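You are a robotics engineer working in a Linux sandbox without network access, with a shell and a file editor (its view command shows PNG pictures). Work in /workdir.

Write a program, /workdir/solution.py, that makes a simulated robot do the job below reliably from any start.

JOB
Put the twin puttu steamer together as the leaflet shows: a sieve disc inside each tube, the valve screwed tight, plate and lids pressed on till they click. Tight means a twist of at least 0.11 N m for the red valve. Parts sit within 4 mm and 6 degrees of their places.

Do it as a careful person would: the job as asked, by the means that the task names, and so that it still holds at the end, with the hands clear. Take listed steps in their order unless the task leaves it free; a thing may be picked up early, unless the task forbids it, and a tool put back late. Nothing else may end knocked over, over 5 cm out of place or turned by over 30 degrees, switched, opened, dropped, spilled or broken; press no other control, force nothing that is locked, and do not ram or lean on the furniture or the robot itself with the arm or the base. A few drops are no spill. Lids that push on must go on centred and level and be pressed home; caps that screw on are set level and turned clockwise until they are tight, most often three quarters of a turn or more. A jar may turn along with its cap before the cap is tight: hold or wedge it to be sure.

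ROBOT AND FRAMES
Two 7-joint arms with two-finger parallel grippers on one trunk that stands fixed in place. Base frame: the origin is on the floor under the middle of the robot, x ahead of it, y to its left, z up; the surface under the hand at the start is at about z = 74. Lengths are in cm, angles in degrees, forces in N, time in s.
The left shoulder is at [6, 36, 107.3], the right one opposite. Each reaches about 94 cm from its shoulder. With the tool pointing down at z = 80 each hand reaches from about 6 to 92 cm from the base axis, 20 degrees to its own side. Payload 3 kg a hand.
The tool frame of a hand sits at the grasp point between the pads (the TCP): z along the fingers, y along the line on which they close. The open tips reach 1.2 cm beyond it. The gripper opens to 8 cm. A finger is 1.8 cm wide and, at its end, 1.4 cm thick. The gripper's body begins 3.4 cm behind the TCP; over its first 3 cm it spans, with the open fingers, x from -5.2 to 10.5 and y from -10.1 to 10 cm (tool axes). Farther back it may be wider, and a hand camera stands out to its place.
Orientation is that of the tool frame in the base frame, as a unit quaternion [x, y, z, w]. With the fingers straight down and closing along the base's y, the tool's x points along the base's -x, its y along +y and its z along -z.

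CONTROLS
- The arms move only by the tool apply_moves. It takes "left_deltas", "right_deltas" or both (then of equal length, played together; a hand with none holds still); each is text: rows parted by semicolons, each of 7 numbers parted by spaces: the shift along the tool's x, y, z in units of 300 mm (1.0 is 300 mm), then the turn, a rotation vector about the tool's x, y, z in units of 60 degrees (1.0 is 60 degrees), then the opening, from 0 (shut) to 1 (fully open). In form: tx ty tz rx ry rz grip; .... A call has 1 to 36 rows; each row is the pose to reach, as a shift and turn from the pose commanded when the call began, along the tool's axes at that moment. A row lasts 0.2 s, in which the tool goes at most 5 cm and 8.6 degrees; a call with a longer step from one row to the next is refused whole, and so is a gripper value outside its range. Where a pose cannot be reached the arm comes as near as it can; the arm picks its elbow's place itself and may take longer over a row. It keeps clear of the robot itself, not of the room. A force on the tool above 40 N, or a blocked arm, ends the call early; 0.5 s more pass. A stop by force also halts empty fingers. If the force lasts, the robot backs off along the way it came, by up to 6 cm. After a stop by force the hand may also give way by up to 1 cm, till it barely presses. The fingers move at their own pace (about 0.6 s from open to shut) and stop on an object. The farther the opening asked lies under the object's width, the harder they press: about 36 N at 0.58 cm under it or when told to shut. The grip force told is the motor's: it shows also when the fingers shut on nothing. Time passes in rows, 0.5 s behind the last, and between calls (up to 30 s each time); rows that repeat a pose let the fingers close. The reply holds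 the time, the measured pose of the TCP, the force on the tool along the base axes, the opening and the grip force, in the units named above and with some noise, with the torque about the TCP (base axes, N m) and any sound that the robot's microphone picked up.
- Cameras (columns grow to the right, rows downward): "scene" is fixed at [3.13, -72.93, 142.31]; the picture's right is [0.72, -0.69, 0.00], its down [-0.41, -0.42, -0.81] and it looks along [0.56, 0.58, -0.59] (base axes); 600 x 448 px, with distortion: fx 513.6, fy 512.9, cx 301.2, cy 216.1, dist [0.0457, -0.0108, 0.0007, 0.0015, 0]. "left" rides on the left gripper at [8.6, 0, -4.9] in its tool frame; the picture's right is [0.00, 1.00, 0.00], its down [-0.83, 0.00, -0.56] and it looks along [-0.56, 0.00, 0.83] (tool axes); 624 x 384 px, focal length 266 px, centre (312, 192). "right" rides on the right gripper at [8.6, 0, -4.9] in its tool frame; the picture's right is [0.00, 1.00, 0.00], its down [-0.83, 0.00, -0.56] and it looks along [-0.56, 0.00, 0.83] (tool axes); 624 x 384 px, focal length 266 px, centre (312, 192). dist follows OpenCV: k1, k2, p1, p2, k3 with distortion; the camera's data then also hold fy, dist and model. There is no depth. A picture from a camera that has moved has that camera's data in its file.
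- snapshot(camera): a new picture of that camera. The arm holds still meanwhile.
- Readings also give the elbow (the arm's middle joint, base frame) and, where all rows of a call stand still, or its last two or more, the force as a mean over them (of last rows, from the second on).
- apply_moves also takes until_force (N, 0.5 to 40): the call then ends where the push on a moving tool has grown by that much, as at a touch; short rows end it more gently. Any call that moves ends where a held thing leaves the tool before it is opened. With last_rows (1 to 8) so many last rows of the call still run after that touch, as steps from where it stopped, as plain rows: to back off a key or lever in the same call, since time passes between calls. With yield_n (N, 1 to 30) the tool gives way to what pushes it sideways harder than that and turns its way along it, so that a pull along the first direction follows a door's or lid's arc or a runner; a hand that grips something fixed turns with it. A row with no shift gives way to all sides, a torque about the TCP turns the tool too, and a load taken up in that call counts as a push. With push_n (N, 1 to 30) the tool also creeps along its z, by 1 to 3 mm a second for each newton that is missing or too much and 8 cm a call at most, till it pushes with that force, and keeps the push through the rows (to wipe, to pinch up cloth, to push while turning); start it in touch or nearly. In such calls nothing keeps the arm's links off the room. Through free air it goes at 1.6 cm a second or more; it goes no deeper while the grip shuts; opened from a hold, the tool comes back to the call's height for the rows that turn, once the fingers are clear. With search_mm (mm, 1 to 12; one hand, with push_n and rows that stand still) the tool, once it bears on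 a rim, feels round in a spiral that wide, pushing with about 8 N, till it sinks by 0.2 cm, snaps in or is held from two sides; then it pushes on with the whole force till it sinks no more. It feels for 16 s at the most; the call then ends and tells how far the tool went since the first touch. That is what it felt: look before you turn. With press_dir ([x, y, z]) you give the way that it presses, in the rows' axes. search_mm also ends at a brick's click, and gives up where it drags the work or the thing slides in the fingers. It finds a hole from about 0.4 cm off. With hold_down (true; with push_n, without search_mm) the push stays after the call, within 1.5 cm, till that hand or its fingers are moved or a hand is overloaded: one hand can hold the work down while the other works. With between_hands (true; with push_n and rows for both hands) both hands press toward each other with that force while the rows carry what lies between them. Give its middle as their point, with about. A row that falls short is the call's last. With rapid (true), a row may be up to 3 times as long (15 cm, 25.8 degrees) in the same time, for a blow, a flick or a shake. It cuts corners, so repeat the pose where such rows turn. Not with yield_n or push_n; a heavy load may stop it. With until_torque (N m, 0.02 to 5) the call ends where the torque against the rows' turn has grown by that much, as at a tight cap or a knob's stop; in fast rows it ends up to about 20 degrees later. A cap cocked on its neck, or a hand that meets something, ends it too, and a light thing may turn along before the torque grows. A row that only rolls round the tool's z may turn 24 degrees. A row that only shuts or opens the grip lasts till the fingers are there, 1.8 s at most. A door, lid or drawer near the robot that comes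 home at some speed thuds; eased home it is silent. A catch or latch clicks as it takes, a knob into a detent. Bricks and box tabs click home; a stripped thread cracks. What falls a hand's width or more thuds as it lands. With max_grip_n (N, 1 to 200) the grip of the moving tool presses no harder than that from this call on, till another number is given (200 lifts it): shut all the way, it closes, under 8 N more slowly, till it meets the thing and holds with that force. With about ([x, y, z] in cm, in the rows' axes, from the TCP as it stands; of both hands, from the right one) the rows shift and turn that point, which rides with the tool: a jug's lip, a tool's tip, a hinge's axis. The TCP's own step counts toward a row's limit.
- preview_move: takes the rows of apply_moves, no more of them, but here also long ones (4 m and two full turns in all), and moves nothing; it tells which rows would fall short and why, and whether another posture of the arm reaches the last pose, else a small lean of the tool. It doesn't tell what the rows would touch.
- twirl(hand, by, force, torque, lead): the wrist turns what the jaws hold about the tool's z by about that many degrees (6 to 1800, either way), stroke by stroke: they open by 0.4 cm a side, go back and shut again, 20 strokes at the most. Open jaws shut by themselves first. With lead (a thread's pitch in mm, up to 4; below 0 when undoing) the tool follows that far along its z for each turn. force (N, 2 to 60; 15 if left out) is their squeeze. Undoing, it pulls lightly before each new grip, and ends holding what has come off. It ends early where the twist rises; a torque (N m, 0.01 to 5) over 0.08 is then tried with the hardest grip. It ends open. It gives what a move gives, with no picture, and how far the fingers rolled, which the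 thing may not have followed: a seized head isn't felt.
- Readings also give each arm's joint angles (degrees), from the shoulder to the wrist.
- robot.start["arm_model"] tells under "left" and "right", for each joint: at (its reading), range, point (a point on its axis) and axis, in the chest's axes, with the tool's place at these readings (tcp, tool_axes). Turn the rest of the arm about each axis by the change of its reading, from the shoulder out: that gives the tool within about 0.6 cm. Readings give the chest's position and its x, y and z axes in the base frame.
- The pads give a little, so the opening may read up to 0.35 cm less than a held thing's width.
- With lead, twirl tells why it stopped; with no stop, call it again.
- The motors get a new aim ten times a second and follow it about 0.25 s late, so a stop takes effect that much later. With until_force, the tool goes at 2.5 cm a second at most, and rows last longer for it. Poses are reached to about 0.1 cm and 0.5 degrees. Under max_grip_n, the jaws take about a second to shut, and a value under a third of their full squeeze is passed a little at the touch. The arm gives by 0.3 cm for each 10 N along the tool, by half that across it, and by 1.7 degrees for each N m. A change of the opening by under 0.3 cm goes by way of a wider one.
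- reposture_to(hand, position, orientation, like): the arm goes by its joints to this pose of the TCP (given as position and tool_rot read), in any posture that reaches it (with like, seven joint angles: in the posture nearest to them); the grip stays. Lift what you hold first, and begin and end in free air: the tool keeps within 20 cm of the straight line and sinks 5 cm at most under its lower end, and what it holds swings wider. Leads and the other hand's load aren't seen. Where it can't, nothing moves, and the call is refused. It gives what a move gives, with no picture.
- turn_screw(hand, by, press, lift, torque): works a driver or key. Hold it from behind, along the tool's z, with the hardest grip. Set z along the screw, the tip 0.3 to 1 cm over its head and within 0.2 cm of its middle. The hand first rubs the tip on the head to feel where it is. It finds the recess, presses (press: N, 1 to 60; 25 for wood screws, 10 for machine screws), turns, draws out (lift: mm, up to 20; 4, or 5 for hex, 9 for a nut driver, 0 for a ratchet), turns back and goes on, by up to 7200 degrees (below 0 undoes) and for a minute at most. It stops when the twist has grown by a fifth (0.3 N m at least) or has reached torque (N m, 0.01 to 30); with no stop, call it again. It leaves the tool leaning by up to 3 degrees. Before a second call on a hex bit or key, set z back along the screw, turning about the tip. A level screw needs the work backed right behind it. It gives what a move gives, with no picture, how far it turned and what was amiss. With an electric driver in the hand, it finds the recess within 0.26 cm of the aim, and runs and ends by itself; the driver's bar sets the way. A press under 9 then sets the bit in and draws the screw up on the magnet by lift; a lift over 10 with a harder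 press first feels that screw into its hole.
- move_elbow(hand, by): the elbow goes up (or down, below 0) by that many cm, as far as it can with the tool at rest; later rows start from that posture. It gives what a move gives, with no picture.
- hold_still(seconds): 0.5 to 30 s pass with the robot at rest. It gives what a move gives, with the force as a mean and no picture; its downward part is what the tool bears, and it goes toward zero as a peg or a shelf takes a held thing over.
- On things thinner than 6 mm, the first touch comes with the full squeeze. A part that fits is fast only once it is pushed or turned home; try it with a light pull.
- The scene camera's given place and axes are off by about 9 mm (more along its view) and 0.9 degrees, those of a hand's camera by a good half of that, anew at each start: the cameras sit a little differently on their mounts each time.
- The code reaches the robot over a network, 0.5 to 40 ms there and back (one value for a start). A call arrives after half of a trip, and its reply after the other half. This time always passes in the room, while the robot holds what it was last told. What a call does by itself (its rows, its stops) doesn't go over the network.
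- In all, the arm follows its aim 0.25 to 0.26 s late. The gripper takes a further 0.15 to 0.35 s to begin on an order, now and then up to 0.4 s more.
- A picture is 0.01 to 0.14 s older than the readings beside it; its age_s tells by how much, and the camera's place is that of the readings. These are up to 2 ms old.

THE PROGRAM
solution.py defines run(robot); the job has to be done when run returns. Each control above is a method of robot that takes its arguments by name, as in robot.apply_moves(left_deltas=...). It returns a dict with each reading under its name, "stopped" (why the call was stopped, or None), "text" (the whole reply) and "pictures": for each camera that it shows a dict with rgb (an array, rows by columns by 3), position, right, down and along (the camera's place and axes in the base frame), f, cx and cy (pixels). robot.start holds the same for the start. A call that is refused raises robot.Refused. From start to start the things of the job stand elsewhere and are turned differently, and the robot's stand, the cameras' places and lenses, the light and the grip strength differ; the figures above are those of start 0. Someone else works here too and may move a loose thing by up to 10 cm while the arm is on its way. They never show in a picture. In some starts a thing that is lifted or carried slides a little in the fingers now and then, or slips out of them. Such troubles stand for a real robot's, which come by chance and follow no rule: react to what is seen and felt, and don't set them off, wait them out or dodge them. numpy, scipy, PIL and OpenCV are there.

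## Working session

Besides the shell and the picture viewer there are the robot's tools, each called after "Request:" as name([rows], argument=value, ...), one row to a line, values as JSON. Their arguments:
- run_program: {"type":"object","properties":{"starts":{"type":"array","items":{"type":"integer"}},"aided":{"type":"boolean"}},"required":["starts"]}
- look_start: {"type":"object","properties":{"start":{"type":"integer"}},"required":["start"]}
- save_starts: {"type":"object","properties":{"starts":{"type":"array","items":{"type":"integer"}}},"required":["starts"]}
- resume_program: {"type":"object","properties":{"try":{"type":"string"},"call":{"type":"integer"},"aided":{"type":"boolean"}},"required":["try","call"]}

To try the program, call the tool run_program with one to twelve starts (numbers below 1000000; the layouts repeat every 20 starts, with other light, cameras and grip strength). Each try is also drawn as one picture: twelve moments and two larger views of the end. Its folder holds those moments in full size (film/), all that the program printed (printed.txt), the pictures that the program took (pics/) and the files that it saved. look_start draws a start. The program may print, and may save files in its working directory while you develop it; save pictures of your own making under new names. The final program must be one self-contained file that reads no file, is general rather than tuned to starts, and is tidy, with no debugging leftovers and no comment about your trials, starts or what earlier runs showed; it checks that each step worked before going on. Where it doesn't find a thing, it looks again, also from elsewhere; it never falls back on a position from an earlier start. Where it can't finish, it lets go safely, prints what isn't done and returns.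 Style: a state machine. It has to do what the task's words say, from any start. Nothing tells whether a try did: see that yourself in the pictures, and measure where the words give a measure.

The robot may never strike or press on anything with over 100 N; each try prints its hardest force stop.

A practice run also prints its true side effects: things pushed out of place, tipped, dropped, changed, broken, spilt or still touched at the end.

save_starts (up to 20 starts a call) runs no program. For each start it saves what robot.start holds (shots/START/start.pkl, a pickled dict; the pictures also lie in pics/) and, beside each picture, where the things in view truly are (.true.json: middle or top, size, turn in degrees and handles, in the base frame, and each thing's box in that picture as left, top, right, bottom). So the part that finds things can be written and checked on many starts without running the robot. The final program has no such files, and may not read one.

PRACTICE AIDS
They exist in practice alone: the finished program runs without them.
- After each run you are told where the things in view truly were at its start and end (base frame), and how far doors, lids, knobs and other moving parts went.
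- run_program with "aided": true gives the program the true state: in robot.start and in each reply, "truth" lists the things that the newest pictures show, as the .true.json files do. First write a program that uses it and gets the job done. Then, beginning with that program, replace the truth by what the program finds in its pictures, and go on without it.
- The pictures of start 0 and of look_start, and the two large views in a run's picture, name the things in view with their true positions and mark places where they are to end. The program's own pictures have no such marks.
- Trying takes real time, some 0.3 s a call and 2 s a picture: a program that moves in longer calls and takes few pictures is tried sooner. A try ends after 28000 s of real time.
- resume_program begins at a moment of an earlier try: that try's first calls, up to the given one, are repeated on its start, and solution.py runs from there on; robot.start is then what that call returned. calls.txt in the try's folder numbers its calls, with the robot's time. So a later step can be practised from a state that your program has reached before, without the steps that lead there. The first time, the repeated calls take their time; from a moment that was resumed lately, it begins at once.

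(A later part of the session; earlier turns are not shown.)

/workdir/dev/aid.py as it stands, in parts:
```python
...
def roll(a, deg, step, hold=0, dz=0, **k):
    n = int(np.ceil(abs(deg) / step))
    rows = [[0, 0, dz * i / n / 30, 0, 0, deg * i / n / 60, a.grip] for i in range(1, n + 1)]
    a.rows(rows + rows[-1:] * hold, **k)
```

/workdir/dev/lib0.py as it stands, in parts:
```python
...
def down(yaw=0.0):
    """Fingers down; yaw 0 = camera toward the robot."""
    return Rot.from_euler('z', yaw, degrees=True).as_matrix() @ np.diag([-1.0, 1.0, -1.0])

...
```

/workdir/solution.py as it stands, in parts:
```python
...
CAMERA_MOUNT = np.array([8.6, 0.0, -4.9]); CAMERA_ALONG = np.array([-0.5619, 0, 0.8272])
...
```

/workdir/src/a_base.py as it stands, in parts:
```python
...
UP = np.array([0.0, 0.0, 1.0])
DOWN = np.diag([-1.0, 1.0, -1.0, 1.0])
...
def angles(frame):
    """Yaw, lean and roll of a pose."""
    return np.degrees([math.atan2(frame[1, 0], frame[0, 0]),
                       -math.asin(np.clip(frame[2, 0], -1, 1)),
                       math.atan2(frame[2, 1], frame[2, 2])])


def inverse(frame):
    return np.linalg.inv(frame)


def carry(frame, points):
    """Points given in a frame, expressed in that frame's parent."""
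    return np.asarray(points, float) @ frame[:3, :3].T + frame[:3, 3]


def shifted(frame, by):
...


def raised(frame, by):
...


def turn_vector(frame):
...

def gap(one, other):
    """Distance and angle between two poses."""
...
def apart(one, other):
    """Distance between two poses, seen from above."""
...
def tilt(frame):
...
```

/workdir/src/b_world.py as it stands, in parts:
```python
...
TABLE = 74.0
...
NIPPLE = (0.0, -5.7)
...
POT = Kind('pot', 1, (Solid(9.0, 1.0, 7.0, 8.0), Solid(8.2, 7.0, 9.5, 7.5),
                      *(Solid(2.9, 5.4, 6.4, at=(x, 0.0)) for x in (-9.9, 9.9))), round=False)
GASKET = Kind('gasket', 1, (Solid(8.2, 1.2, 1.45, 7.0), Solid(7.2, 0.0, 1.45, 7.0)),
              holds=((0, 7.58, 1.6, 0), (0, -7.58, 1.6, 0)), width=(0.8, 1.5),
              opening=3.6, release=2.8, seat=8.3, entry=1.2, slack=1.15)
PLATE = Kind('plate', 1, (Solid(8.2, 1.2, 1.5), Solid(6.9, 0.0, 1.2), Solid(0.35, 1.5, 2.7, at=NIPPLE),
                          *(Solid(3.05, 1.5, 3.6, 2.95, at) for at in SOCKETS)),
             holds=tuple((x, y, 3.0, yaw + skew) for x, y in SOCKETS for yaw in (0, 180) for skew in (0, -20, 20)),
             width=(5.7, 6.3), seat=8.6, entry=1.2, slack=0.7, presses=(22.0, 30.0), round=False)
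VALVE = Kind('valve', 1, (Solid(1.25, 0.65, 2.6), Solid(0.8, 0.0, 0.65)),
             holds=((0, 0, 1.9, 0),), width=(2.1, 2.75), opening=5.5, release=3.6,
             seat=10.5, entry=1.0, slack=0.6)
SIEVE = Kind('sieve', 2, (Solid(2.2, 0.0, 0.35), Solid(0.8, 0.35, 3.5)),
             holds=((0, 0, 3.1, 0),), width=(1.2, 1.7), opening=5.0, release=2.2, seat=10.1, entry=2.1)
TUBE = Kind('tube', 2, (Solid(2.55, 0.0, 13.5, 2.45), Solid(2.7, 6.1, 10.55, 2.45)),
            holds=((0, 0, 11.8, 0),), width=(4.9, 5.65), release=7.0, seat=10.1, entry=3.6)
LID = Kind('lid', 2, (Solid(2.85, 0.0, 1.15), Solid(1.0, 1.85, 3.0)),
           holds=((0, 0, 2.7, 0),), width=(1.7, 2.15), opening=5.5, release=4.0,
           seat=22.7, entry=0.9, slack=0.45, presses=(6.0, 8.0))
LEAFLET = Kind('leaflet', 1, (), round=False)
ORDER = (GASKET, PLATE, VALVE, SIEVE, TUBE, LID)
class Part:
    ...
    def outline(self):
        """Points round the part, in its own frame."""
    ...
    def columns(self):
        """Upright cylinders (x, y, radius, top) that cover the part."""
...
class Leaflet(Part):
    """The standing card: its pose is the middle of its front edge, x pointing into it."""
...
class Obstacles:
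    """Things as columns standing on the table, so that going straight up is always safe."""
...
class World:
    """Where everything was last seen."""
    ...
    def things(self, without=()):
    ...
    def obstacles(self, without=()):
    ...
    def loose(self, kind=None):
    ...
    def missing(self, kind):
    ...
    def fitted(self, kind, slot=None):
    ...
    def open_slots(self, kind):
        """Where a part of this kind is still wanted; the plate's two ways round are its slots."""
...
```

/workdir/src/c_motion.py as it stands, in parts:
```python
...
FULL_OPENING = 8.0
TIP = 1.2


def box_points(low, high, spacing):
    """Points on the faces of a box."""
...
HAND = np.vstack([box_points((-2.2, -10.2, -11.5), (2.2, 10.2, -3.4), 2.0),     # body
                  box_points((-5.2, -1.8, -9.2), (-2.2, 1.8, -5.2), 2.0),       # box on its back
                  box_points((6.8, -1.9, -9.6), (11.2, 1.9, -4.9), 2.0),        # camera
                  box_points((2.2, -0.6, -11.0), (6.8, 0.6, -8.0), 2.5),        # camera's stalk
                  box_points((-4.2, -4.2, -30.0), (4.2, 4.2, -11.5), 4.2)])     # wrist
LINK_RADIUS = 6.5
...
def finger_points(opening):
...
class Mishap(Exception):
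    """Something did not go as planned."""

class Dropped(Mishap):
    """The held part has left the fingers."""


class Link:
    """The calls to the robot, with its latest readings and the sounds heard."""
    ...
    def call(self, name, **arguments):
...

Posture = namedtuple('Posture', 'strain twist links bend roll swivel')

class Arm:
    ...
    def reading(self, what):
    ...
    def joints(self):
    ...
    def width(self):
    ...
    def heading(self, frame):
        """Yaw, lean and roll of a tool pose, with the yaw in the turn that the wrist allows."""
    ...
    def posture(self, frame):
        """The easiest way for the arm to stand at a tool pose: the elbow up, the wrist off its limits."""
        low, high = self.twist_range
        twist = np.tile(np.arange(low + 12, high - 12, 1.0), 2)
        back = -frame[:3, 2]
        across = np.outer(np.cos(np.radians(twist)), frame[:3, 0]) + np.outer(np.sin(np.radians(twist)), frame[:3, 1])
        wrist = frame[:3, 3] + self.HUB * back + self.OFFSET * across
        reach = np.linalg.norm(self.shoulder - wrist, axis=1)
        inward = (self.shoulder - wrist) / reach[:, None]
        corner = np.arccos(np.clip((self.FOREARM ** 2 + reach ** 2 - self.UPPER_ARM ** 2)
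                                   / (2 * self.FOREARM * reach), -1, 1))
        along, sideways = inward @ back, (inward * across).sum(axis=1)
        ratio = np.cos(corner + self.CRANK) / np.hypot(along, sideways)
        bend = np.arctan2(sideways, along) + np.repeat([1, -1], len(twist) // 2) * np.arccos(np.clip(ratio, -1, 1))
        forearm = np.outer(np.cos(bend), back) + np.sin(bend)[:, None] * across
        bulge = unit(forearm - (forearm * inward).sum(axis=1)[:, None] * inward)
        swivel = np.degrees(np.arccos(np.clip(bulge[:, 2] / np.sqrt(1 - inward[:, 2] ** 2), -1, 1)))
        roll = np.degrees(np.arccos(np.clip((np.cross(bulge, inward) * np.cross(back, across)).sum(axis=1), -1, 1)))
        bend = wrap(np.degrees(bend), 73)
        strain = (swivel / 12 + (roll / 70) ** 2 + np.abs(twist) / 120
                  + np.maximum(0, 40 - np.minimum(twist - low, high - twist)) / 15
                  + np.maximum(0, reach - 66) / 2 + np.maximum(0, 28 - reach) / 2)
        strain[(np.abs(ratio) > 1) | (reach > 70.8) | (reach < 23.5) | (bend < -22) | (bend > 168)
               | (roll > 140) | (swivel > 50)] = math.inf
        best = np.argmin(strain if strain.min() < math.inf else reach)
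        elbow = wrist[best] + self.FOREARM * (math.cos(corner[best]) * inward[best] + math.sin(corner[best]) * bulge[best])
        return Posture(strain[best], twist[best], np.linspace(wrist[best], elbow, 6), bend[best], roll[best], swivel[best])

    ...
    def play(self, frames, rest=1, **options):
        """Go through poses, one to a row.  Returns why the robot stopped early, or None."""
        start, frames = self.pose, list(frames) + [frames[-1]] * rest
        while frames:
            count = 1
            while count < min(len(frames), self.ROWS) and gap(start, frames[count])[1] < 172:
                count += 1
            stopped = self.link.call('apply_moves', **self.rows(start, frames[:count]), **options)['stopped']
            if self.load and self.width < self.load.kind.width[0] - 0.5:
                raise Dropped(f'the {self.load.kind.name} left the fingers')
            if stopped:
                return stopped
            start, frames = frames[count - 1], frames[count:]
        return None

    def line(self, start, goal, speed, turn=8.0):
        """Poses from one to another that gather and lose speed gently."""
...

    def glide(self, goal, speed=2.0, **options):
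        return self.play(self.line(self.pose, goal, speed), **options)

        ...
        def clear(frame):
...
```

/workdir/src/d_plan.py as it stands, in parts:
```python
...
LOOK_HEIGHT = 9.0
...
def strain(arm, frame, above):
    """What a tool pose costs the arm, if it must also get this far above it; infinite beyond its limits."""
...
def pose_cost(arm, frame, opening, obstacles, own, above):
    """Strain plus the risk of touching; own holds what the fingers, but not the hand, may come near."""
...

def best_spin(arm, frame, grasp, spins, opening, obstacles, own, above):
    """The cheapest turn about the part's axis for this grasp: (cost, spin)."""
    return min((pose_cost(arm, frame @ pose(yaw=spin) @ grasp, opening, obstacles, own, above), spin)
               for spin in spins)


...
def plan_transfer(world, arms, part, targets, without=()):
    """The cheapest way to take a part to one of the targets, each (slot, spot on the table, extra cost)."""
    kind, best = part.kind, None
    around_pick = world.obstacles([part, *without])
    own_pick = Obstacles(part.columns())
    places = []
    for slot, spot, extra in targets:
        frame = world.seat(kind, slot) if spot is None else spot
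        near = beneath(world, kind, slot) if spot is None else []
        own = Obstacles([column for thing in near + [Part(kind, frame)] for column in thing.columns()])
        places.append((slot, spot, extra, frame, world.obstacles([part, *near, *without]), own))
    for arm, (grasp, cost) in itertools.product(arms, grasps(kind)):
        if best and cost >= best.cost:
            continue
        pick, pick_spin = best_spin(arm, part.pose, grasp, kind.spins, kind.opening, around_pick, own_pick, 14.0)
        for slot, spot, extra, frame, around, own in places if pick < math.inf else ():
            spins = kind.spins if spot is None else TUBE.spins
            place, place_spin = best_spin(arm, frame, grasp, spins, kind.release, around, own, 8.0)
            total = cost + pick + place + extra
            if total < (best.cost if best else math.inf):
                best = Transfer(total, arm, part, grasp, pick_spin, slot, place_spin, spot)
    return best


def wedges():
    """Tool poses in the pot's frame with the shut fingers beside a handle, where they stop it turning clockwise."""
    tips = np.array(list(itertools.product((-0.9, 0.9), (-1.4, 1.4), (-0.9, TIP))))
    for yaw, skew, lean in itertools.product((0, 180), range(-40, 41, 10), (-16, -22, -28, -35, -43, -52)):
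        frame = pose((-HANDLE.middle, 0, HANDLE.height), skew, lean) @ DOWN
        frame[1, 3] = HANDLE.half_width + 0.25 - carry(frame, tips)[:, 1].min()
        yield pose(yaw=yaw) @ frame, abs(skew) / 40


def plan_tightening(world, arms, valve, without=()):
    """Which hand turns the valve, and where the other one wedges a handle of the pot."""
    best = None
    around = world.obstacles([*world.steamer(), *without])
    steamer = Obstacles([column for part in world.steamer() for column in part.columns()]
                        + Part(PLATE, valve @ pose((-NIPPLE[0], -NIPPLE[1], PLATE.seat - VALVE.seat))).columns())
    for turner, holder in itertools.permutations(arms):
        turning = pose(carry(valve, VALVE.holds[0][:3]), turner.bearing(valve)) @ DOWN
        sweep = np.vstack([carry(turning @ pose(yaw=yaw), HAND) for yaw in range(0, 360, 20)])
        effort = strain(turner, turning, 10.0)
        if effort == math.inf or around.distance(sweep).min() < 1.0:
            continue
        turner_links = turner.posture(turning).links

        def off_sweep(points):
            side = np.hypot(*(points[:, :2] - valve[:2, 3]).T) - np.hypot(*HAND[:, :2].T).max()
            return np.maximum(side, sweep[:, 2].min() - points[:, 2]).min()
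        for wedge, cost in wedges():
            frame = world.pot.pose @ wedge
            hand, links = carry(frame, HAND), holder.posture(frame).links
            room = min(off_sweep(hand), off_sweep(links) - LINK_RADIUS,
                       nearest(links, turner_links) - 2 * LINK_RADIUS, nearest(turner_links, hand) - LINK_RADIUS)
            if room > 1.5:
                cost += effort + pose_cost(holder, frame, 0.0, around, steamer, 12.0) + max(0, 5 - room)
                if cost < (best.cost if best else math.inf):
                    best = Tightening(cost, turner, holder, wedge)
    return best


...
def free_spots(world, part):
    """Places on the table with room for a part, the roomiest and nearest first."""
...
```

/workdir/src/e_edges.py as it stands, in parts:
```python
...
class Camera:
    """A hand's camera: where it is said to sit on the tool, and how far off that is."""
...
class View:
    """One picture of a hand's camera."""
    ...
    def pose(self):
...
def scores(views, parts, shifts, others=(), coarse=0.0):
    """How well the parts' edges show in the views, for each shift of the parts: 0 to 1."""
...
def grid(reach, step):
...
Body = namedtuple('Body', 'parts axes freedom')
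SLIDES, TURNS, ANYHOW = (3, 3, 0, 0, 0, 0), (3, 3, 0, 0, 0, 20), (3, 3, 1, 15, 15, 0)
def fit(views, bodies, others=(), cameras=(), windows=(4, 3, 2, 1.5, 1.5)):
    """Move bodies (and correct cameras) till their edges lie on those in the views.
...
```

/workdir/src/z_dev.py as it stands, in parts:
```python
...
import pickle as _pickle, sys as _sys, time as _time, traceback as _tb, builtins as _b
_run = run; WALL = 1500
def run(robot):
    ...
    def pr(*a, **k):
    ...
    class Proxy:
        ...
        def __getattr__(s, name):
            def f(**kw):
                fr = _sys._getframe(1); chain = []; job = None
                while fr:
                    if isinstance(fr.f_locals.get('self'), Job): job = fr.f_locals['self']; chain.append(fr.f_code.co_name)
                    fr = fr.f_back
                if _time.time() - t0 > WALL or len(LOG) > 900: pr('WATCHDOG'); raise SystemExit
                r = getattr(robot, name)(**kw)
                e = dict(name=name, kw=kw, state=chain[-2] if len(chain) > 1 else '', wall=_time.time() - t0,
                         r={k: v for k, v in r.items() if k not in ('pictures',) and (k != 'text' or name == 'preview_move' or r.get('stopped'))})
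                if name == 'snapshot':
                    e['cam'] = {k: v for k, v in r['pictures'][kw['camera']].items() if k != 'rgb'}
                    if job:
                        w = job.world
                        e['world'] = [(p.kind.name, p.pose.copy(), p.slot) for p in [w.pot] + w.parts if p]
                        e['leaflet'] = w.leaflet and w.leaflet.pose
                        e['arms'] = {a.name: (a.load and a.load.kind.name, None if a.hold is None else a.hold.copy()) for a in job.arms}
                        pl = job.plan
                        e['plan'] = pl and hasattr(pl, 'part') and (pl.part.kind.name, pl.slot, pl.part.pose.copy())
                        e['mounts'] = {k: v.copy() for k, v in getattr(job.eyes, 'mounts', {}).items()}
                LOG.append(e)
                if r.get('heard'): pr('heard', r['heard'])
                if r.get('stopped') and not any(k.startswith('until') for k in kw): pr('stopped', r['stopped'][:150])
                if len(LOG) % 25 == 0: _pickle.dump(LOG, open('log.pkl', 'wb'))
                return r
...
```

```bash
cd /workdir && cp -r src src_aided && python3 - <<'E'
s=open('src/c_motion.py').read()
s=s.replace("Posture = namedtuple('Posture', 'strain twist links bend roll swivel')","Posture = namedtuple('Posture', 'strain links')")
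s=s.replace("return Posture(strain[best], twist[best], np.linspace(wrist[best], elbow, 6), bend[best], roll[best], swivel[best])","return Posture(strain[best], np.linspace(wrist[best], elbow, 6))")
s=s.replace('''class Dropped(Mishap):
    """The held part has left the fingers."""


''','')
s=s.replace('''            if self.load and self.width < self.load.kind.width[0] - 0.5:
                raise Dropped(f'the {self.load.kind.name} left the fingers')
''','''            if self.load and self.width < self.load.kind.width[0] - 0.5:
                lost, self.load = self.load, None
                raise Mishap(f'the {lost.kind.name} slipped out of the fingers')
''')
a=s.index("    def glide(self")
s=s[:a]+'''    def glide(self, goal, speed=2.0):
        self.follow(self.line(self.pose, goal, speed))

    def follow(self, frames):
        """Go through free air to the last of these poses."""
        stopped = self.play(frames)
        distance, angle = gap(self.pose, frames[-1])
        if stopped or distance > 2.0 or angle > 5.0:
            raise Mishap(f'the {self.name} hand did not arrive ({stopped or "out of reach"})')

    def settle(self, goal):
        """Work off what is left of a move."""
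        for _ in range(2):
            distance, angle = gap(self.pose, goal)
            if distance > 0.06 or angle > 0.25:
                self.glide(goal, 1.0)

    def lower(self, goal, force, step):
        """Go down over a pose and to it, until something pushes back.  Returns whether it did."""
        depth = self.pose[2, 3] - goal[2, 3]
        heights = np.linspace(depth, 0, 1 + max(1, math.ceil(depth / step)))[1:]
        return bool(self.play([raised(goal, height) for height in heights], until_force=force))

    def grip(self, opening):
        self.opening = opening
        self.play([self.pose], rest=2)

    def room(self, frame, obstacles, opening=None):
        """Least distance of the hand and forearm, and of the fingers, from the things about."""
        hand = carry(frame, HAND)
        fingers = carry(frame, finger_points(self.opening if opening is None else opening))
        links = self.posture(frame).links
        return (min(obstacles.distance(hand).min(), hand[:, 2].min() - TABLE,
                    obstacles.distance(links).min() - LINK_RADIUS, links[:, 2].min() - TABLE - LINK_RADIUS),
                obstacles.distance(fingers).min())

    def clear_height(self, frame, obstacles):
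        """The least height at which the hand and its load clear everything, at this place and turn."""
        low, high = TABLE, TABLE + 42
        while high - low > 0.5:
            trial = raised(frame, (low + high) / 2 - frame[2, 3])
            room = min(self.room(trial, obstacles))
            if self.load:
                load = carry(trial @ self.hold, self.load.outline())
                room = min(room, obstacles.distance(load).min() + 0.7, load[:, 2].min() - TABLE + 0.7)
            low, high = (low, trial[2, 3]) if room > 2.5 else (trial[2, 3], high)
        return high

    def travel(self, goal, obstacles):
        """Go over the things in the way: an empty hand at one height, a load slowly and as low as it can."""
        start = self.pose
        speed, ramp = (1.6, 2.0) if self.load else (4.6, 0.0)
        way = [start] + self.line(start, raised(goal, start[2, 3] - goal[2, 3]), speed)
        needs = np.array([self.clear_height(frame, obstacles) for frame in way])
        needs[[0, -1]] = np.maximum(needs[[0, -1]], (start[2, 3], goal[2, 3]))
        rows = np.arange(len(way))
        heights = (needs - ramp * np.maximum(0, np.abs(rows[:, None] - rows) - 2)).max(axis=1)
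        way = [raised(frame, height - frame[2, 3]) for frame, height in zip(way, heights)]
        self.follow(self.line(start, way[0], speed) + way[1:] + self.line(way[-1], goal, speed))


'''
open('src/c_motion.py','w').write(s)

s=open('src/d_plan.py').read()
s=s.replace('''def best_spin(arm, frame, grasp, spins, opening, obstacles, own, above):
    """The cheapest turn about the part's axis for this grasp: (cost, spin)."""
    return min((pose_cost(arm, frame @ pose(yaw=spin) @ grasp, opening, obstacles, own, above), spin)
               for spin in spins)
''','''def best_spin(arm, frame, grasp, spins, opening, obstacles, own, above):
    """The cheapest turn about the part's axis for this grasp: (cost, spin)."""
    return min((pose_cost(arm, frame @ pose(yaw=spin) @ grasp, opening, obstacles, own, above), spin)
               for spin in (range(0, 360, 15) if spins else (0,)))
''')
s=s.replace("own_pick = Obstacles(part.columns())","own_pick = Obstacles([part])")
s=s.replace("own = Obstacles([column for thing in near + [Part(kind, frame)] for column in thing.columns()])","own = Obstacles(near + [Part(kind, frame)])")
s=s.replace("grasp, kind.spins, kind.opening","grasp, kind.round, kind.opening")
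s=s.replace("spins = kind.spins if spot is None else TUBE.spins","spins = kind.round or spot is not None")
s=s.replace('''    steamer = Obstacles([column for part in world.steamer() for column in part.columns()]
                        + Part(PLATE, valve @ pose((-NIPPLE[0], -NIPPLE[1], PLATE.seat - VALVE.seat))).columns())''','''    steamer = Obstacles(world.steamer() + [Part(PLATE, plate)])
    valve = plate @ pose((*NIPPLE, VALVE.seat - PLATE.seat))''')
s=s.replace("def plan_tightening(world, arms, valve, without=()):","def plan_tightening(world, arms, plate, without=()):")
s=s.replace('''def wedges():''','''def vantage(point, distance, yaw, lean):
    """The tool pose from which the hand's camera looks at a point from this far."""
    frame = pose(point, yaw, lean) @ DOWN
    return frame @ pose(-CAMERA_MOUNT - distance * CAMERA_ALONG)


def wedges():''')
open('src/d_plan.py','w').write(s)
s=open('src/c_motion.py').read()
s=s.replace("TIP = 1.2\n","TIP = 1.2\nCAMERA_MOUNT = np.array([8.6, 0.0, -4.9])\nCAMERA_ALONG = np.array([-0.562, 0.0, 0.827])\n")
open('src/c_motion.py','w').write(s)
E
cat > src/e_find.py <<'E'
# ------------------------------------------------------------------ finding things

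SEEN = 0.45      # the least score of a thing that is there

Sighting = namedtuple('Sighting', 'score part')


def area(x_range, y_range, step):
    return np.array([(x, y, TABLE) for x in np.arange(*x_range, step) for y in np.arange(*y_range, step)])


def score(views, parts, others=(), coarse=0.12):
    return scores(views, parts, np.zeros((1, 3)), others, coarse)[0]


def scan(views, part, spots, others, coarse):
    """The part's score with its origin over each of these spots."""
    found = np.zeros(len(spots))
    _, cells = np.unique(np.floor(spots[:, :2] / 12) @ (1, 1000), return_inverse=True)
    for cell in range(cells.max() + 1):
        middle = spots[cells == cell].mean(axis=0)
        trial = Part(part.kind, shifted(part.pose, (middle - part.pose[:3, 3]) * (1, 1, 0)))
        found[cells == cell] = scores(views, [trial], spots[cells == cell] - middle, others, coarse)
    return found


def peaks(spots, values, count, spacing):
    """The best spots that lie some way apart."""
    values, best = values.copy(), []
    while len(best) < count and values.max() > 0:
        best.append(spots[values.argmax()])
        values[np.linalg.norm(spots - best[-1], axis=1) < spacing] = 0
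    return best


def body(parts, freedom=None):
    """These parts as one body, free to move along and about the base's axes through the first of them."""
    return Body(parts, pose(parts[0].pose[:3, 3]), freedom or (SLIDES if parts[0].kind.round else TURNS))


def move(parts, motion):
    for part in parts:
        part.pose = motion @ part.pose


def turn_to_match(views, parts, turns, others=()):
    """Turn the parts together about the first one's axis by the best of these angles."""
    axes = pose(parts[0].pose[:3, 3])
    motions = [axes @ pose(yaw=turn) @ inverse(axes) for turn in turns]
    move(parts, max(motions, key=lambda motion: score(
        views, [Part(part.kind, motion @ part.pose) for part in parts], others, 0.6)))


def slide_to_match(views, parts, reach, others=()):
    shifts = grid(reach, reach / 5)
    move(parts, pose(shifts[scores(views, parts, shifts, others, reach / 2.5).argmax()]))


def locate(views, parts, others, reach=0.7, freedom=None):
    """Fit parts near where they are thought to be.  Returns whether they show; if not, they stay put."""
    before = parts[0].pose
    slide_to_match(views, parts, reach, others)
    fit(views, [body(parts, freedom)], others, windows=(6, 4, 3, 2, 1.5, 1.5))
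    seen = score(views, parts, others)
    print('   locate', [part.kind.name for part in parts][:2], len(parts), 'score %.2f' % seen, np.round(parts[0].pose[:3, 3] - before[:3, 3], 2), 'turn %.1f' % gap(before, parts[0].pose)[1])  # DEV
    if seen < SEEN:
        move(parts, before @ inverse(parts[0].pose))
    return seen >= SEEN


def sightings(views, kind, frame, spots, count, others=(), coarse=1.2):
    """The likeliest places among the spots for a thing of this kind that rests in this way."""
    found = []
    for spot in peaks(spots, scan(views, Part(kind, frame), spots, others, coarse), count, 2.5):
        part = Part(kind, shifted(frame, (spot - frame[:3, 3]) * (1, 1, 0)))
        slide_to_match(views, [part], 0.7, others)
        if kind in (POT, PLATE):
            fit(views, [body([part], SLIDES)], others, windows=(4, 3))
            turn_to_match(views, [part], np.arange(0, 180 if kind is POT else 360, 6), others)
        fit(views, [body([part])], others, windows=(4, 3, 2, 1.5))
        found.append(Sighting(score(views, [part], others), part))
    return found


def best(found):
    """The part that was seen best, if it was seen at all."""
    top = max(found, key=lambda sighting: sighting.score, default=None)
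    return top.part if top and top.score >= SEEN else None


class Eyes:
    """Takes pictures with the hands' cameras and keeps the world in step with them."""
    ON_TABLE = pose((0, 0, TABLE))
    WORK_AREA = (24, 96), (-66, 64)

    def __init__(self, link, world, arms):
        self.link, self.world = link, world
        self.cameras = {arm.name: Camera(link.readings['pictures'][arm.name], arm.pose) for arm in arms}

    def look(self, arm):
        picture = self.link.call('snapshot', camera=arm.name)['pictures'][arm.name]
        return View(picture, self.cameras[arm.name], arm.width)

    def spot_pot(self, views):
        """Find the pot roughly, view by view, since the cameras may not agree yet."""
        spots = area(*self.WORK_AREA, 1.0)
        self.world.pot = best([sighting for view in views
                               for sighting in sightings([view], POT, self.ON_TABLE, spots, 1, coarse=2.0)])

    def calibrate(self, views, close_views):
        """Work out how the cameras sit on the hands from the pot seen from many sides."""
        pot, cameras = self.world.pot, list(self.cameras.values())
        for camera in cameras:
            camera.error = np.eye(4)
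        fit(views + close_views, [body([pot], SLIDES)], cameras=cameras, windows=(20, 15, 11, 8, 6, 4, 3))
        turn_to_match(close_views, [pot], np.arange(0, 180, 4))
        fit(views + close_views, [body([pot])], cameras=cameras, windows=(3, 2, 1.5, 1.5))
        print('   calibrated', np.round([score([view], [pot]) for view in close_views], 2), *[np.round(np.r_[c.error[:3, 3], turn_vector(c.error)], 2) for c in cameras])  # DEV
        return all(score([view], [pot]) >= SEEN for view in close_views)

    def find_leaflet(self, views):
        spots = area((66, 98), (-28, 28), 1.0)
        found = best([sighting for yaw in range(-12, 13, 4)
                      for sighting in sightings(views, LEAFLET, self.ON_TABLE @ pose(yaw=yaw), spots, 1, coarse=2.5)])
        self.world.leaflet = found and Leaflet(found.pose)

    def find_steamer(self, views):
        steamer = self.world.steamer()
        if not locate(views, steamer, ()):
            slide_to_match(views, steamer, 11.0)
            slide_to_match(views, steamer, 2.5)
            turn_to_match(views, steamer, np.arange(-45, 46, 3))
            if not locate(views, steamer, ()):
                raise Mishap('the steamer is not to be seen')

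    def find_loose(self, views):
        """Search the table for all parts that are not fitted.  Returns whether none is missing."""
        world = self.world
        world.parts = world.steamer()[1:]
        spots = area(*self.WORK_AREA, 0.7)
        spots = spots[world.obstacles().distance(spots) > -0.5]
        found = [sighting for kind in ORDER if world.missing(kind)
                 for sighting in sightings(views, kind, self.ON_TABLE, spots, world.missing(kind) + 2, world.steamer())]
        for seen, part in sorted(found, key=lambda sighting: -sighting.score):
            taken = any(apart(part.pose, other.pose) < 2.0 for other in world.loose())
            print('   ', part.kind.name, '%.2f' % seen, np.round(part.pose[:2, 3], 1), taken) if seen > .36 else 0  # DEV
            if seen >= SEEN and world.missing(part.kind) and not taken:
                world.parts.append(part)
        return not any(world.missing(kind) for kind in ORDER)

    def find(self, view, part):
        """Fit a loose part that a hand is reaching for."""
        if not locate([view], [part], self.world.things(), 1.0):
            raise Mishap(f'the {part.kind.name} is no longer where it was')

    def held(self, arm):
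        return Part(arm.load.kind, arm.pose @ arm.hold)

    def check_hold(self, view, arm):
        """See whether the held part has slid in the fingers, and note how it sits now."""
        part = self.held(arm)
        before = part.pose
        fit([view], [Body([part], arm.pose, (0.5, 0, 0.5, 0, 6, 0))], windows=(12, 8, 5, 3, 2, 1.5))
        seen = score([view], [part])
        print('   hold', part.kind.name, 'score %.2f' % seen, 'was %.2f' % score([view], [self.held(arm)]), np.round(arm.pose[:3, :3].T @ (part.pose[:3, 3] - before[:3, 3]), 2), 'turn %.1f' % gap(before, part.pose)[1])  # DEV
        if seen < SEEN:
            raise Mishap(f'the {part.kind.name} does not sit in the fingers as it should')
        if seen > score([view], [self.held(arm)]) + 0.15:
            arm.hold = inverse(arm.pose) @ part.pose

    def track(self, view, arm, parts=None):
        """Fit the steamer, or some parts of it, next to what the arm holds."""
        steamer = self.world.steamer()
        others = steamer + ([self.held(arm)] if arm.load else [])
        if not locate([view], parts or steamer, others):
            raise Mishap('the steamer is no longer where it was')

    def is_home(self, views, part):
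        """Whether a part shows in its seat, level and right down."""
        trial = Part(part.kind, part.pose)
        others = self.world.things([part, *self.world.loose()])
        freedom = (3, 3, 0.5, 4, 4, 0 if part.kind.round else 20)
        seen = locate(views, [trial], others, 0.5, freedom)
        seat = self.world.seat(part.kind, part.slot)
        print('   home', part.kind.name, seen, np.round(trial.pose[:3, 3] - seat[:3, 3], 2), 'tilt %.1f' % tilt(trial.pose), 'turn %.1f' % gap(seat, trial.pose)[1])  # DEV
        return seen and abs(trial.pose[2, 3] - seat[2, 3]) < 0.6 and tilt(trial.pose) < 6 and locate(views, [part], others, 0.5)


E
cat > src/f_job.py <<'E'
# ------------------------------------------------------------------ the job

SURVEYS = (((55, 40, 0), (77, 38, 0), (65, 18, 0)),          # x, y to the hand's side, yaw away from that side
           ((42, 14, 30), (72, 8, -25), (56, 54, -30), (80, 28, 35)))
CALIBRATION = ((-70, 0, 25), (0, 28, 22), (80, 0, 25), (20, 0, 36))      # yaw as above, lean, distance
PROBES = [(0, 0, 0)] + [carry(pose(yaw=yaw), (radius, 0, 0)) for radius, step in ((0.13, 90), (0.24, 60))
                        for yaw in range(0, 360, step)]
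TIGHT = 0.2
PITCH = 0.1
MOST_STEPS, MOST_MISHAPS = 220, 14


class Job:
    """The state machine: each state does one step, checks it and returns the next state."""

    def __init__(self, robot):
        self.link = Link(robot)
        self.arms = [Arm(self.link, name) for name in ('left', 'right')]
        self.world = World()
        self.eyes = Eyes(self.link, self.world, self.arms)
        self.views = []
        self.plan = None
        self.calibrated = self.tight = self.done = False

    def run(self):
        state, mishaps = self.survey, 0
        for _ in range(MOST_STEPS):
            try:
                state = state()
            except Mishap as mishap:
                print(f'{state.__name__}: {mishap}')
                mishaps += 1
                state = self.recover if mishaps <= MOST_MISHAPS else None
            if not state:
                break
        self.finish()

    # -------------------------------------------------------------- helpers

    def other(self, arm):
        return self.arms[1 - self.arms.index(arm)]

    def go(self, arm, goal):
        arm.travel(goal, self.world.obstacles([arm.load]))

    def park(self, arm):
        spot = pose((42, 46 * arm.side, TABLE + 32)) @ DOWN
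        if max(gap(arm.pose, spot)) > 3:
            self.go(arm, spot)
        if max(abs(arm.joints[2]), abs(arm.joints[4])) > 45:
            self.link.call('reposture_to', hand=arm.name, position=spot[:3, 3].tolist(),
                           orientation=Rotation.from_matrix(spot[:3, :3]).as_quat().tolist(), like=arm.rest)

    def view_from(self, arm, frame):
        arm.opening = FULL_OPENING
        self.go(arm, frame)
        return self.eyes.look(arm)

    def sweep(self, spots):
        """Pictures of the table from high above."""
        return [self.view_from(arm, vantage((x, y * arm.side, TABLE), 47.4, -yaw * arm.side, 20))
                for arm in self.arms for x, y, yaw in spots]

    def circle(self, arm, point, stations):
        """Pictures of a point from several sides."""
        self.park(self.other(arm))
        bearing = arm.bearing(pose(point))
        frames = [vantage(point, distance, bearing - yaw * arm.side, lean) for yaw, lean, distance in stations]
        return [self.view_from(arm, frame) for frame in frames if arm.posture(frame).strain < math.inf]

    def pick_pose(self):
        return self.plan.part.pose @ pose(yaw=self.plan.pick_spin) @ self.plan.grasp

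    def target(self):
        plan = self.plan
        frame = self.world.seat(plan.part.kind, plan.slot) if plan.spot is None else plan.spot
        return frame @ pose(yaw=plan.place_spin)

    def over_target(self, height):
        """The tool pose that has the held part this far over where it is to go."""
        return raised(self.target(), height) @ inverse(self.plan.arm.hold)

    def make_room(self, planner, wanted=()):
        """Plan to set a part down elsewhere, one in the way or a wanted one, so that the planner finds a way."""
        world = self.world
        blockers = [part for part in world.loose() if part not in wanted]
        if planner(blockers):
            for part in sorted(blockers, key=lambda part: part.kind.height):
                if planner([other for other in blockers if other is not part]):
                    blockers.remove(part)
        else:
            blockers = []
        for part in blockers + list(wanted):
            home = part.pose
            for spot in free_spots(world, part)[:8]:
                part.pose = spot
                helps = planner([other for other in blockers if other is not part])
                part.pose = home
                self.plan = helps and plan_transfer(world, self.arms, part, [(None, spot, 0)])
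                if self.plan:
                    return self.approach
        raise Mishap('found no way to do the next step')

    def later_cost(self, slot):
        """How hard the valve will be to tighten with the plate this way round."""
        for without, extra in ((self.world.loose(PLATE), 0.0), (self.world.loose(), 8.0)):
            plan = plan_tightening(self.world, self.arms, self.world.seat(PLATE, slot), without)
            if plan:
                return plan.cost + extra
        return 40.0

    # -------------------------------------------------------------- looking round

    def survey(self):
        self.views = self.sweep(SURVEYS[0])
        return self.take_stock if self.calibrated else self.calibrate

    def calibrate(self):
        self.eyes.spot_pot(self.views)
        if not self.world.pot:
            self.eyes.spot_pot(self.sweep(SURVEYS[1]))
        if not self.world.pot:
            raise Mishap('the pot is not to be seen')
        rim = carry(self.world.pot.pose, POT.height * UP)
        close_views = [view for arm in self.arms for view in self.circle(arm, rim, CALIBRATION)]
        self.calibrated = self.eyes.calibrate(self.views, close_views)
        if not self.calibrated:
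            raise Mishap('the pictures of the pot do not agree')
        self.park(self.arms[-1])
        return self.take_stock

    def take_stock(self):
        for again in (False, True):
            if again:
                self.views += self.sweep(SURVEYS[1])
            self.eyes.find_steamer(self.views)
            if not self.world.leaflet:
                self.eyes.find_leaflet(self.views)
            if self.eyes.find_loose(self.views) and self.world.leaflet:
                break
        return self.choose

    def choose(self):
        """Plan the next step of the leaflet."""
        world = self.world
        if world.fitted(VALVE) and not self.tight:
            def planner(without):
                return plan_tightening(world, self.arms, world.fitted(PLATE).pose, without)
            self.plan = planner([])
            return self.wedge_pot if self.plan else self.make_room(planner)
        kind = next((kind for kind in ORDER if world.open_slots(kind)), None)
        if not kind:
            return self.inspect
        if not world.loose(kind):
            raise Mishap(f'no {kind.name} is to be seen')
        targets = [(slot, None, self.later_cost(slot) if kind is PLATE else 0) for slot in world.open_slots(kind)]

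        def planner(without):
            plans = [plan_transfer(world, self.arms, part, targets, without) for part in world.loose(kind)]
            return min(filter(None, plans), key=lambda plan: plan.cost, default=None)
        self.plan = planner([])
        return self.approach if self.plan else self.make_room(planner, world.loose(kind))

    # -------------------------------------------------------------- moving a part

    def approach(self):
        arm, part = self.plan.arm, self.plan.part
        print('==', part.kind.name, arm.name, self.plan.slot, 'cost %.1f' % self.plan.cost, np.round(angles(self.pick_pose() @ DOWN)))  # DEV
        self.park(self.other(arm))
        arm.opening = part.kind.opening
        self.go(arm, raised(self.pick_pose(), LOOK_HEIGHT))
        self.eyes.find(self.eyes.look(arm), part)
        arm.glide(raised(self.pick_pose(), 3.5))
        self.eyes.find(self.eyes.look(arm), part)
        return self.grasp

    def grasp(self):
        arm, part, kind = self.plan.arm, self.plan.part, self.plan.part.kind
        arm.glide(raised(self.pick_pose(), 2.8))
        if arm.lower(self.pick_pose(), 5.0, 0.5):
            raise Mishap(f'the fingers met something on their way round the {kind.name}')
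        arm.settle(self.pick_pose())
        arm.grip(0)
        if not kind.width[0] < arm.width < kind.width[1]:
            raise Mishap(f'the fingers shut to {arm.width} cm on the {kind.name}')
        self.eyes.find(self.eyes.look(arm), part)
        arm.load, arm.hold = part, inverse(arm.pose) @ part.pose @ pose(yaw=self.plan.pick_spin)
        return self.bring if self.plan.spot is None else self.set_down

    def bring(self):
        arm = self.plan.arm
        self.go(arm, self.over_target(arm.load.kind.entry + 4))
        view = self.eyes.look(arm)
        self.eyes.check_hold(view, arm)
        self.eyes.track(view, arm)
        return self.seat

    def set_down(self):
        arm, part = self.plan.arm, self.plan.part
        self.go(arm, self.over_target(2.0))
        arm.lower(self.over_target(-0.6), 3.0, 0.15)
        part.pose, arm.load = self.target(), None
        arm.grip(part.kind.opening)
        arm.glide(raised(arm.pose, LOOK_HEIGHT))
        self.eyes.find(self.eyes.look(arm), part)
        return self.choose

    def seat(self):
        """Lower the part into its seat; where it stops short, lift it and try a little to the side."""
        arm, kind = self.plan.arm, self.plan.part.kind
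        for probe in PROBES:
            arm.glide(self.over_target(kind.entry + 0.9))
            view = self.eyes.look(arm)
            self.eyes.check_hold(view, arm)
            self.eyes.track(view, arm)
            if kind is LID:
                self.eyes.track(view, arm, [self.world.fitted(TUBE, self.plan.slot)])
            arm.glide(shifted(self.over_target(kind.entry + 0.35), probe))
            self.link.sounds.clear()
            goal = shifted(self.over_target(-0.4), probe)
            if kind is GASKET:
                goal[2, 3] = TABLE + POT.height + TIP + 0.15
            touched = arm.lower(goal, 2.5 if kind is VALVE else 3.5, 0.1)
            print('   seat', kind.name, touched, 'off', np.round(arm.pose[:3, 3] - self.over_target(0)[:3, 3], 2), arm.reading('contact_force'))  # DEV
            if arm.pose[2, 3] - self.over_target(0)[2, 3] < kind.slack:
                return self.press
        raise Mishap(f'the {kind.name} does not go in')

    def press(self):
        arm, kind = self.plan.arm, self.plan.part.kind
        for force in kind.presses:
            if 'snap' not in self.link.sounds:
                arm.lower(raised(arm.pose, -1.4), force, 0.05)
                print('   press', force, self.link.sounds, np.round(arm.pose[:3, 3] - self.over_target(0)[:3, 3], 2))  # DEV
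        return self.release

    def release(self):
        arm, part = self.plan.arm, self.plan.part
        part.pose, part.slot = self.world.seat(part.kind, self.plan.slot), self.plan.slot
        arm.load = None
        arm.grip(part.kind.release)
        arm.glide(raised(arm.pose, 6), 1.5)
        if not self.eyes.is_home([self.eyes.look(arm)], part):
            print('NOT HOME'); raise SystemExit  # DEV
        if part.kind.presses and self.link.sounds[-1:] != ['snap']:
            print('NO SNAP'); raise SystemExit  # DEV
        return self.choose

    # -------------------------------------------------------------- the valve

    def wedge_pot(self):
        holder, pot = self.plan.holder, self.world.pot
        self.park(self.plan.turner)
        holder.opening = 0.0
        self.go(holder, raised(pot.pose @ self.plan.wedge, LOOK_HEIGHT))
        self.eyes.track(self.eyes.look(holder), holder)
        holder.glide(raised(pot.pose @ self.plan.wedge, 3))
        if holder.lower(pot.pose @ self.plan.wedge, 4.0, 0.4):
            raise Mishap('the fingers met something on their way down beside the handle')
        holder.settle(pot.pose @ self.plan.wedge)
        return self.tighten

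    def screw(self, arm, by, step, torque):
        """Turn the held valve clockwise, following its thread.  Returns whether the twist rose by this torque."""
        here = arm.pose
        turns = [here @ pose((0, 0, angle * PITCH / 360), angle) for angle in np.arange(step, by + 0.1, step)]
        return 'torque' in (arm.play(turns, until_torque=torque) or '')

    def tighten(self):
        arm, holder, valve = self.plan.turner, self.plan.holder, self.world.fitted(VALVE)

        def start():
            return pose(carry(valve.pose, VALVE.holds[0][:3]), arm.bearing(valve.pose) + arm.twist_range[1] - 25) @ DOWN
        arm.opening = VALVE.release
        self.go(arm, raised(start(), 6))
        self.eyes.track(self.eyes.look(arm), arm)
        arm.glide(raised(start(), 2.5))
        if arm.lower(start(), 3.0, 0.3):
            raise Mishap('the fingers met something on their way round the valve')
        self.eyes.track(self.eyes.look(arm), arm)
        for stroke in range(7):
            arm.settle(start())
            arm.grip(0)
            first = arm.heading(arm.pose)[0]
            if self.screw(arm, 240, 10, 0.1):
                turned = first - arm.heading(arm.pose)[0]
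                print('   rose at %.0f' % turned, arm.reading('torque'), arm.width)  # DEV
                self.tight = self.screw(arm, min(70, 280 - turned), 2, TIGHT)
            turned = first - arm.heading(arm.pose)[0]
            print('   stroke', stroke, 'turned %.0f z %.2f w %.2f' % (turned, arm.pose[2, 3], arm.width), self.tight, arm.reading('torque'), holder.reading('contact_force'))  # DEV
            valve.pose = raised(valve.pose, -turned * PITCH / 360)
            arm.grip(VALVE.release)
            if self.tight:
                break
            arm.follow(arm.line(arm.pose, arm.pose @ pose(yaw=-turned), 1.0, 22.0))
        arm.glide(raised(arm.pose, LOOK_HEIGHT))
        view = self.eyes.look(arm)
        self.park(arm)
        holder.glide(raised(holder.pose, LOOK_HEIGHT))
        self.park(holder)
        self.eyes.find_steamer([view])
        if not self.tight:
            raise Mishap('the valve has not come tight')
        return self.choose

    # -------------------------------------------------------------- the end, and mishaps

    def inspect(self):
        middle = carry(self.world.pot.pose, 16 * UP)
        views = [view for arm in self.arms for view in self.circle(arm, middle, ((0, 0, 30),))]
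        self.eyes.find_steamer(views)
        for part in self.world.parts:
            if part.kind not in (GASKET, SIEVE) and not self.eyes.is_home(views, part):
                print('NOT HOME AT END', part.kind.name)  # DEV
        self.done = True
        return None

    def withdraw(self):
        """Put back what is held, open the fingers and take both hands away, the one nearer the pot first."""
        arm = next((arm for arm in self.arms if arm.load), None)
        if arm:
            self.plan = self.plan._replace(spot=arm.load.pose, place_spin=self.plan.pick_spin)
            self.set_down()
        pot = self.world.pot
        for arm in sorted(self.arms, key=lambda arm: apart(arm.pose, pot.pose) if pot else 0):
            if arm.opening == 0 and arm.width > 0.5:
                arm.grip(min(arm.width + 1.2, FULL_OPENING))
            self.park(arm)

    def recover(self):
        self.withdraw()
        return self.survey

    def finish(self):
        try:
            self.withdraw()
        except Mishap as mishap:
            print(f'finish: {mishap}')
        if not self.done:
            print('not done')


def run(robot):
    Job(robot).run()
E
python3 - <<'E'
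s=open('/workdir/src/z_dev.py').read()
s=s.replace("e['mounts'] = {k: v.copy() for k, v in getattr(job.eyes, 'mounts', {}).items()}","e['mounts'] = {k: v.error.copy() for k, v in job.eyes.cameras.items()}")
s=s.replace("WALL = 1500","WALL = 2400").replace("len(LOG) > 900","len(LOG) > 1100")
s=s.replace("                if len(LOG) % 25 == 0","""                if name == 'snapshot' and job and r.get('truth'):
                    for a in job.arms:
                        if a.load:
                            c = carry(a.pose @ a.hold, (0, 0, a.load.kind.height / 2))
                            t = min(r['truth'], key=lambda t: np.linalg.norm(t['centre'] - c)); pr('      true held', t['name'], np.round(a.pose[:3, :3].T @ (t['centre'] - c), 2), t['tilt'])
                if len(LOG) % 25 == 0""")
open('/workdir/src/z_dev.py','w').write(s)
E
cat > dev.sh <<'E'
#!/bin/sh
cd /workdir; ./mk.sh src/a_base.py src/b_world.py src/c_motion.py src/d_plan.py src/e_edges.py src/e_find.py src/f_job.py src/z_dev.py; python3 -m pyflakes solution.py 2>/dev/null; python3 -c "import solution"
E
chmod +x dev.sh; ./dev.sh; cat mk.sh; wc -l solution.py
```

```text
#!/bin/bash
cd /workdir; cat "$@" > solution.py
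1441 solution.py
```

Request:
run_program(starts=[40,41,43,45], aided=true)

```text
start 40: the program ran to its end; ended at 1266 s after 564 calls; force stops 0; side effects: none; picture: runs/017_start40/film.png
truly, at the start (base frame, cm): puttu pot middle [57.9, -3.6, 78.7], turned 176.0 degrees; orange gasket middle [69.8, -27.9, 74.8], turned -90.0 degrees; sieve disc middle [71.7, 38.9, 75.8], turned -94.0 degrees; puttu tube middle [50.4, -22.9, 80.7], turned -106.0 degrees; sieve disc middle [57.6, 38.2, 75.8], turned 147.0 degrees; puttu tube middle [67.6, -48.1, 80.7], turned -107.0 degrees; socket plate middle [61.4, 20.7, 75.8], turned -63.0 degrees; red valve middle [39.7, 10.1, 75.3], turned 168.0 degrees; tube lid middle [49.6, -35.8, 75.5], turned 179.0 degrees; tube lid middle [52.7, -51.5, 75.5], turned 128.0 degrees; leaflet middle [87.0, -6.3, 87.3], turned -90.0 degrees
truly, at the end (base frame, cm): puttu pot middle [58.2, -3.7, 78.7], turned 175.0 degrees; orange gasket middle [58.2, -3.7, 83.0], turned -39.0 degrees; sieve disc middle [71.7, 38.9, 75.8], turned -94.0 degrees; puttu tube middle [50.4, -22.9, 80.7], turned -106.0 degrees; sieve disc middle [57.6, 38.4, 75.8], turned 161.0 degrees; puttu tube middle [67.6, -48.1, 80.7], turned -107.0 degrees; socket plate middle [58.2, -3.7, 84.4], turned -6.0 degrees; red valve middle [57.6, -9.5, 85.5], turned 152.0 degrees; tube lid middle [49.6, -35.8, 75.5], turned 179.0 degrees; tube lid middle [52.7, -51.5, 75.5], turned 128.0 degrees

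start 41: the program ran to its end; ended at 113 s after 46 calls; force stops 0; side effects: none; picture: runs/017_start41/film.png
truly, at the start (base frame, cm): puttu pot middle [65.8, -4.5, 78.7], turned -175.0 degrees; orange gasket middle [58.3, -33.8, 74.7], turned 0.0 degrees; sieve disc middle [30.0, 14.0, 75.8], turned 142.0 degrees; puttu tube middle [55.2, -48.2, 80.7], turned 12.0 degrees; sieve disc middle [55.7, 24.5, 75.8], turned -150.0 degrees; puttu tube middle [43.1, -56.3, 80.7], turned 91.0 degrees; socket plate middle [38.6, -4.6, 75.8], turned 90.0 degrees; red valve middle [69.6, 8.9, 75.3], turned 6.0 degrees; tube lid middle [34.3, -26.4, 75.5], turned -142.0 degrees; tube lid middle [63.5, -54.4, 75.5], turned 79.0 degrees
truly, at the end (base frame, cm): puttu pot middle [65.8, -4.5, 78.7], turned -175.0 degrees; orange gasket middle [66.4, -4.4, 83.8], turned 21.0 degrees; sieve disc middle [30.0, 14.0, 75.8], turned 142.0 degrees; puttu tube middle [55.2, -48.2, 80.7], turned 12.0 degrees; sieve disc middle [55.7, 24.5, 75.8], turned -150.0 degrees; puttu tube middle [43.1, -56.3, 80.7], turned 91.0 degrees; socket plate middle [38.6, -4.6, 75.8], turned 90.0 degrees; red valve middle [69.6, 8.9, 75.3], turned 6.0 degrees; tube lid middle [34.3, -26.4, 75.5], turned -142.0 degrees; tube lid middle [63.5, -54.4, 75.5], turned 79.0 degrees; leaflet middle [91.5, -11.3, 87.3], turned -90.0 degrees

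start 43: the program ran to its end; ended at 794 s after 360 calls; force stops 0; side effects: none; picture: runs/017_start43/film.png
truly, at the start (base frame, cm): puttu pot middle [69.5, 12.5, 78.7], turned 79.0 degrees; orange gasket middle [79.1, -14.1, 74.8], turned -89.0 degrees; sieve disc middle [51.2, 20.7, 75.8], turned 106.0 degrees; puttu tube middle [64.4, -17.4, 80.7], turned -47.0 degrees; sieve disc middle [83.5, 43.8, 75.8], turned -113.0 degrees; puttu tube middle [76.5, -28.0, 80.7], turned -107.0 degrees; socket plate middle [53.3, 38.6, 75.8], turned -170.0 degrees; red valve middle [68.4, 33.0, 75.3], turned -109.0 degrees; tube lid middle [51.2, -23.9, 75.5], turned -74.0 degrees; tube lid middle [52.0, -33.8, 75.5], turned 138.0 degrees
truly, at the end (base frame, cm): puttu pot middle [69.5, 12.5, 78.7], turned 79.0 degrees; orange gasket middle [79.1, -14.1, 74.8], turned -89.0 degrees; sieve disc middle [51.2, 20.7, 75.8], turned 106.0 degrees; puttu tube middle [64.4, -17.4, 80.7], turned -47.0 degrees; sieve disc middle [83.5, 43.8, 75.8], turned -113.0 degrees; puttu tube middle [76.5, -28.0, 80.7], turned -107.0 degrees; socket plate middle [53.3, 38.6, 75.8], turned -170.0 degrees; red valve middle [68.4, 33.0, 75.3], turned -109.0 degrees; tube lid middle [51.2, -23.9, 75.5], turned -74.0 degrees; tube lid middle [52.0, -33.8, 75.5], turned 138.0 degrees

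start 45: the program ran to its end; ended at 355 s after 173 calls; force stops 0; side effects: none; picture: runs/017_start45/film.png
truly, at the start (base frame, cm): puttu pot middle [61.8, -13.2, 78.7], turned 87.0 degrees; orange gasket middle [82.7, -26.2, 74.8], turned -89.0 degrees; sieve disc middle [77.0, -10.0, 75.8], turned 13.0 degrees; puttu tube middle [51.7, -46.2, 80.7], turned -33.0 degrees; sieve disc middle [82.9, 13.5, 75.8], turned 163.0 degrees; puttu tube middle [86.1, -46.3, 80.7], turned -93.0 degrees; socket plate middle [49.4, 10.9, 75.8], turned -87.0 degrees; red valve middle [76.6, 21.7, 75.3], turned 38.0 degrees; tube lid middle [42.3, -27.2, 75.5], turned 1.0 degrees; tube lid middle [68.8, -31.1, 75.5], turned -4.0 degrees
truly, at the end (base frame, cm): puttu pot middle [61.6, -13.7, 78.7], turned 86.0 degrees; orange gasket middle [61.6, -13.8, 83.0], turned -51.0 degrees; sieve disc middle [77.0, -10.0, 75.8], turned 13.0 degrees; puttu tube middle [51.7, -46.2, 80.7], turned -33.0 degrees; sieve disc middle [61.3, -17.5, 85.9], turned 129.0 degrees; puttu tube middle [86.1, -46.3, 80.7], turned -93.0 degrees; socket plate middle [61.6, -13.7, 84.4], turned -93.0 degrees; red valve middle [55.8, -13.3, 85.5], turned 7.0 degrees; tube lid middle [42.3, -27.2, 75.5], turned 1.0 degrees; tube lid middle [68.8, -31.1, 75.5], turned -4.0 degrees; leaflet middle [99.7, -4.4, 87.3], turned -89.0 degrees
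```

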